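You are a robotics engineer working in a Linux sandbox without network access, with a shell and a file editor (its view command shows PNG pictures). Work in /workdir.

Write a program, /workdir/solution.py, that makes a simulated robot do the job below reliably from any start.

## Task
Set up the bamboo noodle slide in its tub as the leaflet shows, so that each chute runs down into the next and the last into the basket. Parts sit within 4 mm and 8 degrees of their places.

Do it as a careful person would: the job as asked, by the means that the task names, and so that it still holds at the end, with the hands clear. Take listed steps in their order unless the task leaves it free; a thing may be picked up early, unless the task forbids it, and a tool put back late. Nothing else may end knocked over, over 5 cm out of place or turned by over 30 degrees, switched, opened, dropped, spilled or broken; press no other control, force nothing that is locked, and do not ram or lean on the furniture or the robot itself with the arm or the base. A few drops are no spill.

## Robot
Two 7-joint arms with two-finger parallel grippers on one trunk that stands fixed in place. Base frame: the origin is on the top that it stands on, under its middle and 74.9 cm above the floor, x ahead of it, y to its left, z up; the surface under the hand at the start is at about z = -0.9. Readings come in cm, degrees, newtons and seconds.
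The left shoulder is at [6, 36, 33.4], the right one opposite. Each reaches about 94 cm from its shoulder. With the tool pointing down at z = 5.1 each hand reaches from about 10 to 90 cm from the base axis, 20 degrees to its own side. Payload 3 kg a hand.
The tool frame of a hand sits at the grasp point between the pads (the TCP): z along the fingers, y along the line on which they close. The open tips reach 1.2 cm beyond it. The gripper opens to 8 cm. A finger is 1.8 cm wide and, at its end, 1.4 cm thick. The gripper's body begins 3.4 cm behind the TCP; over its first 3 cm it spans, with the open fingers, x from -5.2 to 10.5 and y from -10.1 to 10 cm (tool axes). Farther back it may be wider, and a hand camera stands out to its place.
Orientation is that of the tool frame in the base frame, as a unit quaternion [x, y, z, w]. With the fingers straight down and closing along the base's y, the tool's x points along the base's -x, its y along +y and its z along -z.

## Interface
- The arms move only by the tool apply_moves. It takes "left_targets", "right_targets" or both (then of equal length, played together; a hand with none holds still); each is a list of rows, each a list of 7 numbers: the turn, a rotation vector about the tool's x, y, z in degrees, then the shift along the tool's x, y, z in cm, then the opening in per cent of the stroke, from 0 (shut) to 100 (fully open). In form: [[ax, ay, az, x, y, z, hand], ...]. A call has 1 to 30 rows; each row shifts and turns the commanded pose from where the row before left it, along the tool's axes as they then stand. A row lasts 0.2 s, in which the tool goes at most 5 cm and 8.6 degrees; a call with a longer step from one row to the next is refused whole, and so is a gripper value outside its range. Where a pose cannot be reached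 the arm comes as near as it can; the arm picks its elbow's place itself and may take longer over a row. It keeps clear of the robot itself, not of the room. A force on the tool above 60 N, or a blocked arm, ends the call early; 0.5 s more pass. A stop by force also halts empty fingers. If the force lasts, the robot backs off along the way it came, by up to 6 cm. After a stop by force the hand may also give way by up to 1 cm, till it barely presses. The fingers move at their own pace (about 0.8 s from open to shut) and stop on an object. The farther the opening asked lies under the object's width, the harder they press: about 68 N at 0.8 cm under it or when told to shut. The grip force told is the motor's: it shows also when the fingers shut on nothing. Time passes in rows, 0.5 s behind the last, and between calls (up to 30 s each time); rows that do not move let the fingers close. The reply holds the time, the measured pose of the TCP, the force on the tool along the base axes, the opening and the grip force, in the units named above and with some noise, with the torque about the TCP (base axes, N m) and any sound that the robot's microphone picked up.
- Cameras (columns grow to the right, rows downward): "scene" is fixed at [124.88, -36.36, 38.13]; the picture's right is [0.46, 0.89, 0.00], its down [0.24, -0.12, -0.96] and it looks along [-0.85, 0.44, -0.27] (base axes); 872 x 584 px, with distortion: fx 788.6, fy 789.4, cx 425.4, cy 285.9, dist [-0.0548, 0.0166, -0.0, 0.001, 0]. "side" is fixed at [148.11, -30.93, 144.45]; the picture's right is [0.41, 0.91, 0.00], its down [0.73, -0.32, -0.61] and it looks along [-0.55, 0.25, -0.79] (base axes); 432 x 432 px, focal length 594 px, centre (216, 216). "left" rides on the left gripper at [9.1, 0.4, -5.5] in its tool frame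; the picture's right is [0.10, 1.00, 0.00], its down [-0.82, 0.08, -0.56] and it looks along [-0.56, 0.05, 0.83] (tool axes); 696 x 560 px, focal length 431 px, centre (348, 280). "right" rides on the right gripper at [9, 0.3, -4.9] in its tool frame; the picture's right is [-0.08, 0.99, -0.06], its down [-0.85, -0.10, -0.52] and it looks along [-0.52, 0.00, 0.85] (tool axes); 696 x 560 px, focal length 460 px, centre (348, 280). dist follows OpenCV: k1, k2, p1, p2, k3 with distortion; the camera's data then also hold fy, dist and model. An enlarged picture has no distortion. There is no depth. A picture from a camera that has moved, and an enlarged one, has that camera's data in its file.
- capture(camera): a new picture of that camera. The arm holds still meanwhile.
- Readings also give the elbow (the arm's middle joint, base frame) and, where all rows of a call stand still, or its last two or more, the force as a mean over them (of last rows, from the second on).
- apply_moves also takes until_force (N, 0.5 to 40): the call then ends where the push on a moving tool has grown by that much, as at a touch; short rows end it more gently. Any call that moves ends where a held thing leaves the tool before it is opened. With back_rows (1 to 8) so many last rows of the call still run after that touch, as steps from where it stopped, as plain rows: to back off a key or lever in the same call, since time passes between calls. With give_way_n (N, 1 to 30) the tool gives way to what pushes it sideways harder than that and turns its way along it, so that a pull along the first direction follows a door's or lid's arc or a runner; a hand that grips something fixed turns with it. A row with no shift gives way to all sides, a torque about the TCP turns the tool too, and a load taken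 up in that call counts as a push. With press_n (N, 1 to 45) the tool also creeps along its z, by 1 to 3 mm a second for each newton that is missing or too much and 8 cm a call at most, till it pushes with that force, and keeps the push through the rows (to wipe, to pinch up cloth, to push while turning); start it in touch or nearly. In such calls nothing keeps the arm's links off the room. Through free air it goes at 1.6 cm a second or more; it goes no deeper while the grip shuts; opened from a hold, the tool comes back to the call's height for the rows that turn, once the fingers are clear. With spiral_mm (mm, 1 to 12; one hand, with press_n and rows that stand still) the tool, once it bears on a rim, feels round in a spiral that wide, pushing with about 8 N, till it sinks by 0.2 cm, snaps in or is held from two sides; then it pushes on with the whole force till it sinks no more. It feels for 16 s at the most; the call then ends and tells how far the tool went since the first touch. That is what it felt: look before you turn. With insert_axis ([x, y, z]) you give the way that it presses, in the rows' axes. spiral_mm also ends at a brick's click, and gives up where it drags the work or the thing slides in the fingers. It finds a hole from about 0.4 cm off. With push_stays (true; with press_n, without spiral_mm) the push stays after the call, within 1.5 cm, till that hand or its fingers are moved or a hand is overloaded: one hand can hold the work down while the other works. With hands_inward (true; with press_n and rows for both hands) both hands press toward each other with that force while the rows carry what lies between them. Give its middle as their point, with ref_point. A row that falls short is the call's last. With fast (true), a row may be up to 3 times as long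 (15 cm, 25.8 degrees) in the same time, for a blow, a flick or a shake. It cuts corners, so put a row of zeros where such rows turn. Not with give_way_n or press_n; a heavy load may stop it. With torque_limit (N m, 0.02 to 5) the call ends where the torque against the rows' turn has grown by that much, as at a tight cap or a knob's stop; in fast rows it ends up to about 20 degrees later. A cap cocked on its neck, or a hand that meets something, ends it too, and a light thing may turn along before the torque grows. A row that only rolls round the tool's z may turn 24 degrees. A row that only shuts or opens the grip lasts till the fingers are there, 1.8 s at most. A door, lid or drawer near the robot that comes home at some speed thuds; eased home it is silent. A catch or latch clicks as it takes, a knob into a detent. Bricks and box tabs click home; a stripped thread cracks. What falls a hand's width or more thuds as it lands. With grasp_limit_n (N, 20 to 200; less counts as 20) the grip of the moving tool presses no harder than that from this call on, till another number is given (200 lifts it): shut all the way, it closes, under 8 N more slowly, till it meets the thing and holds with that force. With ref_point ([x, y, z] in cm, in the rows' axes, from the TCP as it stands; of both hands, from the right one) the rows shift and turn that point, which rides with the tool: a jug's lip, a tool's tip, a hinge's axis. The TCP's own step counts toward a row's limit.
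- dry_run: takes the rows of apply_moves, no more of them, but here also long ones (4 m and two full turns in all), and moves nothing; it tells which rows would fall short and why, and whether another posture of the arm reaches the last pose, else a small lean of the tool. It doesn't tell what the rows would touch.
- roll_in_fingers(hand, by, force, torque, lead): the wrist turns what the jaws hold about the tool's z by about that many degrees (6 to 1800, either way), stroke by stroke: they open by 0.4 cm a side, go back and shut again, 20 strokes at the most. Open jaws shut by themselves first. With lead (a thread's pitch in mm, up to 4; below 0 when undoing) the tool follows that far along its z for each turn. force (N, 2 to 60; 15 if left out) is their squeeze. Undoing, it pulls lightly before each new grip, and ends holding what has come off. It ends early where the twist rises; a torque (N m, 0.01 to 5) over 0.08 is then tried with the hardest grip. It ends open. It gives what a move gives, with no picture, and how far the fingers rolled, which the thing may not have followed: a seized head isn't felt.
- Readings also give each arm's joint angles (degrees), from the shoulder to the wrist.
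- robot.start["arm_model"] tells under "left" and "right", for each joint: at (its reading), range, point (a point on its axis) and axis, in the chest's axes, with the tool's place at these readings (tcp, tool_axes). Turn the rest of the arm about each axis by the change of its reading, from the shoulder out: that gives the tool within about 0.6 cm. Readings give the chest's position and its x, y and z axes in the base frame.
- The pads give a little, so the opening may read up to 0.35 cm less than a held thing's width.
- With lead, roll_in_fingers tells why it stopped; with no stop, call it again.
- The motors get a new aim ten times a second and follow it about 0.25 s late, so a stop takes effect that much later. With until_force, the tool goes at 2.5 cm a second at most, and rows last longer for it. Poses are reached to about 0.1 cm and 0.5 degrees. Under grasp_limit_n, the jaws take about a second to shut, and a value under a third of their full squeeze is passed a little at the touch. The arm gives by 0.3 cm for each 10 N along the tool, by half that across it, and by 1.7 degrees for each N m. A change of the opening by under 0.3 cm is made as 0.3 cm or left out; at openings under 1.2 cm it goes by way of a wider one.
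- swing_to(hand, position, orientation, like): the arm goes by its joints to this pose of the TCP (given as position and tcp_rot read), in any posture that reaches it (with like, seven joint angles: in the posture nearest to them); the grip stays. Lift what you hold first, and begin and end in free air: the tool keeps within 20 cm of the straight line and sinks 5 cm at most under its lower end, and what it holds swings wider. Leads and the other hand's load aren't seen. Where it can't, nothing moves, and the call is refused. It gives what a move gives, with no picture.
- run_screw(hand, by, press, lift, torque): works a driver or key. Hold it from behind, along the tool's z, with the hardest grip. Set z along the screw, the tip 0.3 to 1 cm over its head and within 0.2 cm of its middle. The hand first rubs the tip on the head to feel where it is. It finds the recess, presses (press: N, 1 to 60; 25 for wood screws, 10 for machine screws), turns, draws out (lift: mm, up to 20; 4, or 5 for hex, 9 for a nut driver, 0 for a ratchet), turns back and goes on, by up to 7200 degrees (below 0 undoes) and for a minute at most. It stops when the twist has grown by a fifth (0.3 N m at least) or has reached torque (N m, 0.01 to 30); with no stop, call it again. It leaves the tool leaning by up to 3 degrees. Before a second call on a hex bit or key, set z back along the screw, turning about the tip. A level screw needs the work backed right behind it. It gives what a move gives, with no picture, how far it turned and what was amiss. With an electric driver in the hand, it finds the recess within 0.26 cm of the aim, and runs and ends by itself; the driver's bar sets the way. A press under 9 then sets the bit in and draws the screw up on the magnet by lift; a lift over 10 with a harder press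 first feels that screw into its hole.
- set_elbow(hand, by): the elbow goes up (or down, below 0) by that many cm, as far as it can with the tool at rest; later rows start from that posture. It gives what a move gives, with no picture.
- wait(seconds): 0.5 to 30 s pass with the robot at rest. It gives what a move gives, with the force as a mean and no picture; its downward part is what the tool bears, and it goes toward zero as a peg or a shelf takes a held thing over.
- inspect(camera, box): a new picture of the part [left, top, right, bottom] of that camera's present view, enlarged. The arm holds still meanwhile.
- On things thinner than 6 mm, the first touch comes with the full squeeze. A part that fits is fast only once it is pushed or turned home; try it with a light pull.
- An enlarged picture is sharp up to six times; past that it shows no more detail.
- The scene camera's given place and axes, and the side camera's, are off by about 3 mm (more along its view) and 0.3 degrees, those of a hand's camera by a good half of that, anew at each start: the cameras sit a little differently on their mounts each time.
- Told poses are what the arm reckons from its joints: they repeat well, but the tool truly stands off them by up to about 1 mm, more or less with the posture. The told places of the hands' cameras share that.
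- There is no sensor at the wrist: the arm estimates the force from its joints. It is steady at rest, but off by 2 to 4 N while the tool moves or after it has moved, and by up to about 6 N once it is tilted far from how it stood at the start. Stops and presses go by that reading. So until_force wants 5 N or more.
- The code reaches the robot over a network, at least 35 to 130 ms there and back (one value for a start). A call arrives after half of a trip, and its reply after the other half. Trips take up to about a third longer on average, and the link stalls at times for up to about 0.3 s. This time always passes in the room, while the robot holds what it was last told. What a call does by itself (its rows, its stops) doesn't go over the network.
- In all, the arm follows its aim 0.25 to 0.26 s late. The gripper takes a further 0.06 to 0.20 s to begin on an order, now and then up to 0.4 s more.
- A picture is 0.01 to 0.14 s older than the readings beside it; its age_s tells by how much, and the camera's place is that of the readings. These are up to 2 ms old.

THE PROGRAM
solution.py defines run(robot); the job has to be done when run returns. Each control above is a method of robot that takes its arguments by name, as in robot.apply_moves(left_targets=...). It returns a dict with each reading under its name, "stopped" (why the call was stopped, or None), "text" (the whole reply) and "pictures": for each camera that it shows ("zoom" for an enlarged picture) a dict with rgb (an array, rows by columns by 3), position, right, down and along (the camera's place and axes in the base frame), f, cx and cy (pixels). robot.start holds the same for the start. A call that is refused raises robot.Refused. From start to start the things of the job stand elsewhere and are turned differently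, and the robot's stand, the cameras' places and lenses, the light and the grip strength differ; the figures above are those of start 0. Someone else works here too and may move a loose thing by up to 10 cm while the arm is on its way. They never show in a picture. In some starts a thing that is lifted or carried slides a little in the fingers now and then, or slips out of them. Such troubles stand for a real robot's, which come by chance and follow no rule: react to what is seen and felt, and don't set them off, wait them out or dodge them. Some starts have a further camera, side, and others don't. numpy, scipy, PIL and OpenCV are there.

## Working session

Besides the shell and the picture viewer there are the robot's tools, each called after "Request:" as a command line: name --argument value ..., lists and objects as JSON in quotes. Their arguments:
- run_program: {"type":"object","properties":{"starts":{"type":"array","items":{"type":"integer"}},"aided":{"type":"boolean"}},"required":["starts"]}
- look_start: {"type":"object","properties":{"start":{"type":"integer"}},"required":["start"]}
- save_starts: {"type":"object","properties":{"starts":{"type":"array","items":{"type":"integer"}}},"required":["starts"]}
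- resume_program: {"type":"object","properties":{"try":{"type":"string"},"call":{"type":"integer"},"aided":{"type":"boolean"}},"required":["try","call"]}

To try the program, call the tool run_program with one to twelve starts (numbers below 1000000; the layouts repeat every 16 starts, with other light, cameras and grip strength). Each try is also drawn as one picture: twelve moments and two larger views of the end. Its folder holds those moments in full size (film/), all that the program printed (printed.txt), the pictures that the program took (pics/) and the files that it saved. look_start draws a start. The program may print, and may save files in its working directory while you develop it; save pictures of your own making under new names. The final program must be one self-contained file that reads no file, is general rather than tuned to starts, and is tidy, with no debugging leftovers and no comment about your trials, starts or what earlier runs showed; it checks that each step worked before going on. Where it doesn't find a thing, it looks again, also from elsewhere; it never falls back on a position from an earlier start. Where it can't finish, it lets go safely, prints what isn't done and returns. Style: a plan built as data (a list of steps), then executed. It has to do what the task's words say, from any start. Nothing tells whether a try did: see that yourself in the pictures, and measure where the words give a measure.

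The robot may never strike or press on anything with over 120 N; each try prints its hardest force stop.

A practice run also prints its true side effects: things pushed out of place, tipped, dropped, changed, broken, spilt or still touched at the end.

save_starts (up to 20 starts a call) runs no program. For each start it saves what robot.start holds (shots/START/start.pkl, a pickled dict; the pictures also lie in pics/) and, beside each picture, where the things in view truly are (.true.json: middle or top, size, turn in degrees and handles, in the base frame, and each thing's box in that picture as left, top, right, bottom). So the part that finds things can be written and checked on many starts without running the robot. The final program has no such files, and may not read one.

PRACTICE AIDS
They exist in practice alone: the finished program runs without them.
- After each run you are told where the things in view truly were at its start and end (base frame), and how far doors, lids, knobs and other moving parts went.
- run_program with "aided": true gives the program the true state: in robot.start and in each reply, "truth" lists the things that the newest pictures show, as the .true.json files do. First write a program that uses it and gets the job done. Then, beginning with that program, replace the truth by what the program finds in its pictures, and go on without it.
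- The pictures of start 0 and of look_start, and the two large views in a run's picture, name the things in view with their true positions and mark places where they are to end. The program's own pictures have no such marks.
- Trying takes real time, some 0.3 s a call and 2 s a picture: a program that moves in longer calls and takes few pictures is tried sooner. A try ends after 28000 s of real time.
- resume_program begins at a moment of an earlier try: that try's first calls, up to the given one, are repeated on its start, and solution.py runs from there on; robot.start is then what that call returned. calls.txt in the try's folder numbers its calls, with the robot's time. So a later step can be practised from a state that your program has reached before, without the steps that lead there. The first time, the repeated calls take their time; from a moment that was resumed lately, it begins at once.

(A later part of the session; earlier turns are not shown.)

```bash
cd /workdir && cat src/00_head.py src/20_parts.py; sed -n 1,156p src/10_mesh.py | grep -n "def \|class \|property" ; cat tmp/x1.py; cat dev/stress.py dev/debug.py
```

```text
"""Sets up the bamboo noodle slide in its tub, in the order of the leaflet.

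The parts are found by fitting meshes of them to the edges in the pictures. Every move is first played through
on a model of the arm and checked for room. Lengths are in cm, angles in degrees, poses are 4 x 4 matrices.
"""
import functools
import heapq
import itertools
from collections import Counter
from dataclasses import dataclass, replace

import cv2
import numpy as np
from scipy import ndimage
from scipy.spatial import cKDTree
from scipy.spatial.transform import Rotation


class Trouble(Exception):
    """A step did not work out; the program looks again and retries."""


# ---------------------------------------------------------------- poses

UP = np.array([0.0, 0.0, 1.0])


def pose(rotation=None, position=(0, 0, 0)):
    T = np.eye(4)
    if rotation is not None:
        T[:3, :3] = rotation
    T[:3, 3] = position
    return T


def shift(x=0.0, y=0.0, z=0.0):
    return pose(None, (x, y, z))


def spin(vector):
    """Rotation matrix of a rotation vector in radians."""
    return cv2.Rodrigues(np.asarray(vector, float))[0]


def spin_of(matrix):
    return Rotation.from_matrix(matrix[:3, :3]).as_rotvec()


def turn(axis, degrees):
    return pose(spin(np.eye(3)["xyz".index(axis)] * np.radians(degrees)))


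def inverse(T):
    return pose(T[:3, :3].T, -T[:3, :3].T @ T[:3, 3])


def carry(T, points):
    return np.asarray(points, float) @ T[:3, :3].T + T[:3, 3]


def unit(v):
    return v / np.maximum(np.linalg.norm(v, axis=-1, keepdims=True), 1e-12)


def angle(a, b):
    return float(np.degrees(np.arccos(np.clip(unit(a) @ unit(b), -1, 1))))


def heading(v):
    return float(np.degrees(np.arctan2(v[1], v[0])))


def wrap(degrees, period=360.0):
    return (degrees + period / 2) % period - period / 2


def apart(A, B):
    """Distance and angle between two poses."""
    cosine = (np.trace(A[:3, :3].T @ B[:3, :3]) - 1) / 2
    return float(np.linalg.norm(A[:3, 3] - B[:3, 3])), float(np.degrees(np.arccos(np.clip(cosine, -1, 1))))


def nudged(T, step, pivot):
    """The pose T, turned about the pivot by the step's first half (radians) and shifted by its second."""
    rotation = spin(step[:3])
    return pose(rotation, pivot - rotation @ pivot + step[3:]) @ T


def twisted_like(T, model):
    """The pose T, turned about its own z to come as near to the model as it can."""
    return T @ turn("z", heading(T[:3, :3].T @ model[:3, 0]))


DOWN = turn("y", 180)


# ---------------------------------------------------------------- the kit, at size 1

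TUB, TUB_FLOOR = (13.5, 12.0), 1.2
RING = (-7.63, -6.0)
PEGS = {"tall": (-1.51, 7.51), "medium": (7.5, 2.1), "short": (2.1, -7.0)}
SHOULDER = {"tall": 16.62, "medium": 10.82, "short": 5.02}
PIPE = shift(z=4.05) @ turn("y", 8)     # a chute's trough, seen from its socket; it runs down along x
BOARD = 0.8                             # thickness of the boards that the parts are laid out on


def tub_shape():
    loops = [rectangle(*TUB, 0), rectangle(*TUB, 3.17), rectangle(12.74, 11.24, 3.17), rectangle(12.74, 11.24, TUB_FLOOR)]
    faces = loft(loops) + [(rectangle(12.75, 11.25, TUB_FLOOR), PLAIN)]
    faces += lathe([(2.9, 0), (3.41, 0), (3.41, 0.7), (2.9, 0.7), (2.9, 0)], DARK, shift(*RING, TUB_FLOOR))
    for peg in PEGS.values():
        faces += block(0.6, 0.6, 1.35, 0.16, DARK, shift(*peg, TUB_FLOOR))
    return Shape(faces, 0.7)


def post_shape(height):
    profile, paint = [(0, 0), (1.65, 0), (1.8, 0.1)], [GREEN, GREEN]
    for node in np.arange(3.0, height, 5.81):
        profile += [(1.8, node - 0.165), (1.88, node), (1.8, node + 0.165)]
        paint += [GREEN, DARK, DARK]
    profile += [(1.8, height - 0.1), (1.65, height), (0, height)]
    return Shape(lathe(profile, paint + [GREEN, GREEN, PLAIN]) + block(0.6, 0.6, 1.29, 0.16, at=shift(z=height)))


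def basket_shape():
    outside = [(0, 0), (2.56, 0), (2.9, 0.75), (3.58, 1.4), (4.12, 2.1), (4.38, 2.95), (4.52, 4.05)]
    inside = [(4.33, 4.05), (4.27, 4.01), (4.22, 3.92), (4.03, 2.95), (3.7, 2.1), (2.47, 0.7), (0, 0.7)]
    return Shape(lathe(outside + inside, [PLAIN] * 12 + [DARK]))


def chute_shape():
    def section(radius, x):
        a = np.r_[np.pi, np.linspace(np.pi, 2 * np.pi, 17), 2 * np.pi]
        points = np.c_[np.full(19, x), radius * np.cos(a), radius * np.sin(a)]
        points[[0, -1] if radius else slice(None), 2] = 0.59
        return carry(PIPE, points)

    trough = [section(1.85, -8.5), section(2.2, -8.5), section(2.2, 8.5), section(1.85, 8.5)]
    wall = [section(0, -8.31), section(1.85, -8.31), section(1.85, -7.9), section(0, -7.9)]
    faces = loft(trough + trough[:1], [PLAIN, GREEN, PLAIN, PLAIN], closed=False)
    faces += loft(wall[:2], closed=False) + loft(wall[2:], closed=False)
    for loops in (trough, wall):
        faces += [(np.array(loops)[:, 0], PLAIN), (np.array(loops)[::-1, -1], PLAIN)]
    return Shape(faces + block(1.4, 1.2, 1.94))


SHAPES = {"tub": tub_shape(), "basket": basket_shape(), "chute": chute_shape(),
          "leaflet": Shape(block(0.15, 21, 29.8, at=shift(9.6, 0, 0.47) @ turn("y", -30)), 1.0),
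          **{name: post_shape(height) for name, height in SHOULDER.items()}}
TENON = Shape(block(0.6, 0.6, 1.29, 0.16))
KIT = Counter(tall=1, medium=1, short=1, basket=1, chute=3)

# How the parts may stand, lie, or be lodged on other things.
STANDING = {kind: [pose()] for kind in KIT}
FALLEN = {"basket": [turn("x", roll) for roll in (20, 45, 160, 180)],
          "chute": [turn("x", roll) @ turn("y", -8) for roll in (76, -76, 180, 0, 35, -35, 125, -125)],
          **{name: [turn("y", pitch) for pitch in (90, 75, 105, 20)] for name in SHOULDER}}
LODGED = {**{kind: [turn("y", pitch) for pitch in range(0, 181, 18)] for kind in KIT},
          "chute": [turn("y", pitch) @ T for pitch in (0, 22, -22, 45, -45) for T in FALLEN["chute"]]}
ON_ITS_SIDE = {"basket": [], "chute": FALLEN["chute"][:2], **{name: FALLEN[name][:1] for name in SHOULDER}}
# Tilts from which a part drops back onto its foot, and attitudes from which it at least doesn't land upside down.
SELF_RIGHTING = {"short": 12, "basket": 25}
HALF_TURNED = {"basket": [turn("x", 100)], "chute": [turn("x", roll) @ turn("y", -8) for roll in (105, -105)]}


def resting(thing, x, y, floor):
    """The thing, turned as it is, with its origin over x, y and its lowest point on the floor."""
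    return thing.at(shift(x - thing.T[0, 3], y - thing.T[1, 3], floor - thing.corners[:, 2].min()) @ thing.T)


def righted(thing, tilt=0.0):
    """The thing, raised on the spot till only this tilt is left."""
    rotation = spin(unit(np.cross(thing.T[:3, 2], UP)) * np.radians(thing.tilt - tilt))
    return resting(thing.at(pose(rotation) @ thing.T), *thing.T[:2, 3], thing.corners[:, 2].min())


6:def circle(radius, z, sides=32):
11:def rectangle(half_x, half_y, z):
15:def loft(loops, paint=PLAIN, at=None, closed=True):
26:def lathe(profile, paint=PLAIN, at=None):
30:def block(half_x, half_y, height, chamfer=0.0, paint=PLAIN, at=None):
39:class Shape:
42:    def __init__(self, faces, step=0.4):
53:    def _sample_edges(self, step):
72:    def _sample_faces(self, area, step):
80:    def facing(self, eye):
83:    def hides(self, eye, points, slack=0.05):
102:    def outline(self, eye):
109:    def skin(self, eye, most=150):
117:class Thing:
120:    def __init__(self, kind, shape, T, size=1.0):
124:    def at(self, T):
127:    def outward(self, points):
130:    def inward(self, points):
133:    def hides(self, eye, points):
136:    @property
137:    def name(self):
140:    @property
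141:    def middle(self):
144:    @property
145:    def corners(self):
148:    @property
149:    def cloud(self):
152:    @property
153:    def tilt(self):

def run(robot):
    sc = Scene(robot); hand = sc.hands[0]
    part = max(sc.parts, key=lambda p: p.tilt)
    axis = unit(part.T[:3, :3] @ PIPE[:3, 0] * [1, 1, 0]); sgn = np.sign(axis[1]); axis = axis * sgn
    p = part.outward(carry(PIPE, [6 * sgn, 0, 0])) + UP * (2.2 * part.size + 1.05)
    ob = sc.obstacles(hand, part)
    tool = min((tool_pose(p, yaw, pitch) for yaw in range(0, 360, 15) for pitch in (0, 15, -15)), key=lambda T: hand.strain(T, 0, ob) + hand.strain(shift(*axis * 10) @ T, 0, ob))
    print("strain", hand.strain(tool, 0, ob), yaw_of(tool), angle(tool[:3, 2], -UP))
    hand.opening = 0
    hand.travel(tool @ APPROACH, sc.obstacles(hand))
    print("touch", hand.feel_to(shift(z=-.5) @ tool, force=6), (hand.tool - tool)[:3, 3], hand.reply["left_ft_force"])
    for k in range(3):
        try: hand.follow(line(hand.aim, shift(*axis * 4) @ hand.aim, 0.5), press_n=7, insert_axis=(-hand.aim[2, :3]).tolist())
        except Trouble as t: print("T", t)
        print("drag", (hand.tool - tool)[:3, 3], hand.reply["left_ft_force"]); hand.aim = hand.tool
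    print("text", hand.reply["text"][:300])
    hand.follow(line(hand.aim, hand.aim @ APPROACH, 1.0))
    before = part.T; part.T = shift(*axis * 12) @ part.T
    sc.look_closely(hand, part, [shift(*axis * k) @ before for k in range(0, 12, 2)])
    print("moved", (part.T - before)[:3, 3], apart(part.T, before))
    # pinch across the depth
    pipe = pose(PIPE[:3, :3], PIPE[:3, 3] * part.size)
    C = [part.T @ pipe @ shift(x) @ turn("x", r) @ shift(z=1.05) @ turn("z", f) @ DOWN for x in (3, -3) for r in (86, -86) for f in (0, 180)]
    C = [shift(*(part.T @ pipe)[:3, 2] * -.8) @ T for T in C]
    ob = sc.obstacles(hand, part); tool = min(C, key=lambda T: hand.strain(T, 4.4, ob))
    print("strain", hand.strain(tool, 4.4, ob)); hand.opening = 4.4
    hand.travel(tool @ APPROACH, sc.obstacles(hand)); hand.feel_to(tool)
    hand.set_fingers(0, grasp_limit_n=20); print("w", hand.width)
    for k in range(3):
        hand.follow(line(hand.aim, shift(z=1.5) @ hand.aim, .3)); print("w", hand.width)
    hand.follow([hand.aim] * 20); print("w", hand.width)
    debug("end", sc, [sc.hand_view(hand)] + sc.far_views(hand.tool[:3, 3], 15), [])

class _Proxy:
    def __init__(s, robot):
        s.r, s.n = robot, 0
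        s.rng = np.random.default_rng(int(abs(sum(robot.start["pictures"]["scene"]["rgb"][::9, ::9].ravel().astype(int)))) + _SEED)
        s.todo = set(s.rng.choice(7, 3, replace=False, p=_P).tolist()); s.pick = -1; s.armed = False
    def __getattr__(s, k): return getattr(s.r, k)
    def apply_moves(s, **k):
        key = "left_targets" if "left_targets" in k else "right_targets"; rows = k[key]
        if "grasp_limit_n" in k:
            s.armed = _STEP[0] in s.todo; s.todo.discard(_STEP[0])
            r = s.r.apply_moves(**k); s.w = r[key[:-7] + "gripper_width"]; return r
        if s.armed and len(k) == 1 and len(rows) > 9 and rows[0][6] == 0:
            if len(rows) == 30 and s.rng.random() < .3: return s.r.apply_moves(**k)
            s.armed = False
            n = int(s.rng.integers(3, len(rows) + 1)); rows = (rows + [[0] * 7] * 3)[:n + 2]
            rows = rows[:n - 1] + [r[:6] + [min(100, (s.w + 1.0) * 12.5)] for r in rows[n - 1:]]
            s.r.apply_moves(**{key: rows})
            r = s.r.apply_moves(**{key: [[0] * 7]}); r["stopped"] = f"TEST DROP in row {n}"
            return r
        return s.r.apply_moves(**k)
_STEP, _SEED, _P = [0], 0, [.1, .14, .14, .14, .16, .16, .16]
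_work_on, _run2 = work_on, run
def work_on(scene, step):
    _STEP[0] = PLAN.index(step); _work_on(scene, step)
def run(robot): _run2(_Proxy(robot))
SPARE_ROUNDS = 18


import time, pickle
np.set_printoptions(suppress=True, linewidth=200, precision=2)
_N = [0]
def _draw(view, things, everything):
    im = view.rgb[..., ::-1].clip(0, 255).astype('u1').copy()
    for th in things:
        for t in traces(th, [view], everything):
            for p, x in zip(*(lambda h: (view.project(t.points)[0], h))(t.hits())):
                cv2.circle(im, tuple(int(v) for v in p * 16), 18, (0, 0, 255) if x < .4 else (255, 255, 0), -1, cv2.LINE_AA, 4)
    return im
def debug(tag, scene, views, things):
    _N[0] += 1
    show = things if tag != 'close' else things[:2]
    print(f"      [{_N[0]} {tag} t={max(h.reply['t'] for h in scene.hands):.0f} cpu={time.process_time():.0f}]", ("\n         " if tag == 'survey' else " | ").join(
        f"{t.kind} {t.score:.2f} {t.middle.round(2)} yaw {heading(t.T[:3, 0]):.1f} tilt {t.tilt:.1f}" for t in show))
    every = list(dict.fromkeys([*things, *scene.things]))
    if tag == 'survey' and _N[0] > 1 and (len(scene.parts) < 7 or any(p.tilt > 8 or p.score < .5 for p in scene.parts)) and _N[1:] != [1] * 5:
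        _N.append(1)
        raw = lambda t: (t.kind, t.shape.quads if t.kind in ('robot', 'board') else None, t.T, t.size)
        pickle.dump(dict(things=[raw(t) for t in things], seated={PLAN.index(k): things.index(v) for k, v in scene.seated.items()}, boards=[raw(b) for b in scene.boards],
            views=[(v.camera.name, v.told @ inverse(v.told), v.T, v.f, v.centre, cv2.imencode('.png', (v.rgb * .8).clip(0, 255).round().astype('u1'))[1], [raw(b) for b in v.blinds]) for v in views]), open(f"s{_N[0]:03d}.pkl", "wb"))
    if tag == 'survey': views = [views[1], views[4], views[-3], views[-1]]
    ims = [_draw(v, things, every) for v in views]
    ims = [cv2.resize(i, (int(i.shape[1] * 560 / i.shape[0]), 560), interpolation=cv2.INTER_AREA) for i in ims]
    cv2.imwrite(f"d{_N[0]:03d}_{tag}.jpg", np.hstack(ims))
SPARE_ROUNDS = 6
import builtins
_SAME = []
def print(*a, **k):
    with open("log.txt", "a") as f: builtins.print(*a, **k, file=f)
    if not str(a[0]).startswith((" ", "Next")): builtins.print(*a, **k)
    if str(a[0]).startswith("Looking"):
        _SAME.append(a[0])
        if _SAME[-3:] == [a[0]] * 3: raise _Stop
class _Stop(BaseException): pass
_run = run
def run(robot):
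    try: _run(robot)
    except _Stop: builtins.print("GAVE UP")
SPARE_ROUNDS = 12
```

```bash
cd /workdir && cat dev/stuck.py dev/sim.py dev/resume.py dev/mkresume.py ed.py
```

```text
exec(open('/workdir/dev/tally.py').read().split("if __name__=='__main__':\n  for n")[0])
def mk(k,Q,T,s): return Thing(k,SHAPES[k] if Q is None else Shape([(q,0) for q in Q],.6 if k=='board' else 2),T,s)
def from_dump(f):
    d=pickle.load(open(f,'rb')); n=int(f.split('start')[1].split('/')[0])
    return n,[mk(*t) for t in d['things']],[mk(*t) for t in d['boards']],None
def tally(sc,part):
    for h in sc.hands:
        ob=sc.obstacles(h,part); C=Counter()
        for g in grips(part):
            r=reason(h,part.T@g.T,g.opening,ob)
            if r not in('lean','floor'): C[(float(round(g.width,1)),g.firm),r]+=1
        for w in sorted({k[0] for k in C}): print('  ',h.name,w,{k[1]:v for k,v in C.items() if k[0]==w})
if __name__=='__main__':
    f=sys.argv[1]; world=lambda n: from_dump(f)
    sc=setup(0); sc.take_stock(PLAN)
    print([s.words[:22] for s in sc.seated])
    for p in sc.parts:
        if p not in sc.slide and (p.tilt>8 or sc.in_tub(p) or p.kind in sys.argv): print(p.kind,p.middle,'in tub',sc.tub.inward(p.middle),'tilt %.0f'%p.tilt); tally(sc,p)
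    if '-s' in sys.argv: simulate(0,None,'-v' in sys.argv)
"""Kinematic stand-in for the robot: exercises the planner without pictures."""
import sys,pickle,os,time,io,contextlib
sys.path.insert(0,'/workdir'); os.chdir('/workdir')
import glob
exec(''.join(open(f).read() for f in sorted(glob.glob('src/*.py'))))
from truth import truth
np.set_printoptions(suppress=True,linewidth=200,precision=2)
def debug(*a): pass
class Fake:
    class Refused(Exception): pass
    def __init__(s,n):
        s.start=pickle.load(open(f'shots/{n}/start.pkl','rb')); s.r={k:v for k,v in s.start.items() if k!='pictures'}; s.r['stopped']=None
        s.h={k:Hand(s,k) for k in('left','right')}; s.aim={k:h.tool for k,h in s.h.items()}; s.rows=0; s.minslack=99
    def put(s,k,T,j):
        s.aim[k]=T; s.r[k+'_position']=T[:3,3].tolist(); s.r[k+'_tcp_rot']=Rotation.from_matrix(T[:3,:3]).as_quat().tolist(); s.r[k+'_joint angles']=list(j)
    def apply_moves(s,left_targets=None,right_targets=None,**o):
        k,rows=('left',left_targets) if left_targets else ('right',right_targets)
        for r in rows:
            s.rows+=1
            assert np.linalg.norm(r[:3])<8.6 and np.linalg.norm(r[3:6])<5,r
            T=s.aim[k]@pose(spin(np.radians(r[:3])),r[3:6]); j=s.h[k].arm.solve(np.array(s.r[k+'_joint angles']),T,9)
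            s.minslack=min(s.minslack,s.h[k].arm.slack(j))
            if j is None: print('UNREACHED'); break
            s.put(k,T,j); s.r[k+'_gripper_width']=r[6]/12.5 if r[6] else s.width
        return dict(s.r)
    def dry_run(s,**k): return {'text':''}
    def swing_to(s,hand,position,orientation,like):
        s.put(hand,pose(Rotation.from_quat(orientation).as_matrix(),position),like); return dict(s.r)
def world(n):
    alt={1:17,4:20,7:23,14:30,15:47}.get(n,n)
    T=truth(alt)
    tb=[x for x in T if 'tub' in x['name']][0]; s=tb['size'][0]/27; z=tb['foot_top_z'][0]
    if os.path.exists(f'tmp/found{alt}.pkl'): th=[Thing(k,SHAPES[k],M,sz) for k,M,sz in pickle.load(open(f'tmp/found{alt}.pkl','rb'))[0]]; z=th[0].T[2,3]
    else:
        th=[Thing('tub',SHAPES['tub'],shift(*tb['centre'][:2],z)@turn('z',tb['yaw']),s)]
        L=[x for x in T+truth(alt+16) if 'leaflet' in x['name']]; L=L[0] if L else {'centre':[20,4],'yaw':90}
        th.append(Thing('leaflet',SHAPES['leaflet'],shift(*L['centre'][:2],z)@turn('z',L['yaw']-90)))
        for x in T:
            k={'bamboo chute':'chute','catch basket':'basket'}.get(x['name'],x['name'].split()[0])
            if k in KIT and 'board' not in x['name']: th.append(Thing(k,SHAPES[k],shift(*x['centre'][:2],x['foot_top_z'][0])@turn('z',x['yaw']),s))
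    B=[]
    for x in T+truth(alt+16 if alt<16 else alt-16):
        if 'board' in x['name'] and not any(np.linalg.norm(b.T[:2,3]-x['centre'][:2])<5 for b in B):
            w,l=x['size'][:2]; f=block(w/2,l/2,.8)
            if 'chute' in x['name']:
                for y in (-l/3,0,l/3): f+=block(.7,.7,.8,at=shift(0,y,.8))
            B.append(Thing('board',Shape(f,.6),shift(*x['centre'][:2],z)@turn('z',x['yaw'])))
    if os.path.exists(f'tmp/boards{alt}.pkl'): B=[Thing('board',Shape([(q,0) for q in Q],.6),M) for Q,M in pickle.load(open(f'tmp/boards{alt}.pkl','rb'))]
    return alt,th,B,None
def simulate(n,change=None,verbose=False):
    alt,th,B,F=world(n); rb=Fake(alt)
    if change: change(th,B)
    def survey(self,plan):
        for h in self.hands: self.park(h)
        if not self.tub: self.tub,self.leaflet,*self.parts=th; self.boards=B
        self.take_stock(plan)
    def look(self,hand,part,g=()):
        if part in self.parts and 3<part.tilt<30: part.T=righted(part).T
        return []
    Scene.survey=survey; Scene.look_closely=look; Scene.check_unmoved=lambda *a:None; Scene.far_views=lambda *a:[]; Scene.hand_view=lambda *a:None
    g=globals(); g['judge']=lambda *a:1.0; g['best_fit']=lambda *a:type('X',(),{'score':1.0}); g['SPARE_ROUNDS']=4
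    if '_pick' not in g: g['_pick']=g['pick_up']
    def pk(scene,hand,part,grip): rb.width=grip.width; _pick(scene,hand,part,grip)
    g['pick_up']=pk
    out=io.StringIO(); t=time.time()
    with contextlib.redirect_stdout(out): run(rb)
    L=[l for l in out.getvalue().splitlines() if not any(w in l for w in('settle','in hand','   at ','touched','left at','gripped'))]
    ok='set up' in L[-1]
    print(n,'OK' if ok else 'FAIL',len(th),'rows',rb.rows,'slack %.0f'%rb.minslack,'cpu %.0f'%(time.time()-t),'noroute',sum('no route' in l for l in L),'trouble',sum('Looking again' in l for l in L),' '.join(l.split()[1][0]+':'+l.split()[2][0]+l.split('cost ')[1].split()[0] for l in L if 'reach' in l),flush=True)
    if verbose or not ok: print('\n'.join(l for l in L if verbose or 'Looking' in l or 'Not done' in l))
    return ok
if __name__=='__main__':
    v='-v' in sys.argv
    for n in [int(a) for a in sys.argv[1:] if a!='-v'] or range(16): simulate(n,None,v)

_Scene = Scene
class _Start:
    def __init__(s, robot, start): s.r, s.start = robot, start
    def __getattr__(s, k): return getattr(s.r, k)
def Scene(robot):
    d = pickle.load(open("/workdir/tmp/state.pkl", "rb"))
    sc = _Scene(_Start(robot, pickle.load(open(f"/workdir/shots/{d['n']}/start.pkl", "rb"))))
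    mk = lambda k, Q, T, s: Thing(k, SHAPES[k] if Q is None else Shape([(q, 0) for q in Q], .6), T, s)
    th = [mk(*t) for t in d["things"]]; sc.tub, sc.leaflet, *sc.parts = th; sc.boards = [mk(*t) for t in d["boards"]]
    sc.seated = {PLAN[k]: th[v] for k, v in d["seated"].items()}
    r = robot.wait(seconds=.5)
    for c in [sc.camera] + [h.camera for h in sc.hands]: c.errors, c.gains = d["cams"][c.name]
    for h in sc.hands: h.reply = r; h.aim = h.tool; h.opening = 2.0
    sc.trim = sc.camera.errors
    def once(plan): del sc.survey
    sc.survey = once; _N[0] = 1
    return sc
"""mkresume.py run dumpnumber : writes tmp/state.pkl and prints the call to resume at"""
exec(open('/workdir/dev/lr.py').read())
run,k=sys.argv[1],int(sys.argv[2])
f=f'/workdir/tmp/cal_{run}.pkl'
if not os.path.exists(f):
    sc,views,n=load(run); close,far=views[:-1],views[-1:]
    sc.find_fixtures(close,far); sc.parts=find_parts(close,far,sc.tub,sc.leaflet,[],[]); sc.calibrate([sc.tub]+sc.parts,views,COARSE[1:]+FINE)
    pickle.dump({c.name:(c.errors,c.gains) for c in {v.camera for v in views}},open(f,'wb'))
d=pickle.load(open(f'/workdir/runs/{run}/s{k:03d}.pkl','rb')); d.pop('views'); d['cams']=pickle.load(open(f,'rb')); d['n']=int(run.split('start')[1])
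pickle.dump(d,open('/workdir/tmp/state.pkl','wb'))
t=float(re.search(r'\[%d survey t=(\d+)'%k,open(f'/workdir/runs/{run}/log.txt').read())[1])
print('call',[l.split()[0] for l in open(f'/workdir/runs/{run}/calls.txt') if 'inspect' in l and abs(float(l.split()[1])-t)<3])
class Ed:
    def __init__(s,name):
        import glob
        s.p,=glob.glob(f'/workdir/src/{name}*.py'); s.s=open(s.p).read()
    def sub(s,a,b,new):
        i=s.s.index(a); j=s.s.index(b,i) if b else len(s.s); s.s=s.s[:i]+new+s.s[j:]; s.save()
    def rep(s,a,b):
        assert s.s.count(a)==1,(s.s.count(a),a); s.s=s.s.replace(a,b); s.save()
    def save(s): open(s.p,'w').write(s.s)
```

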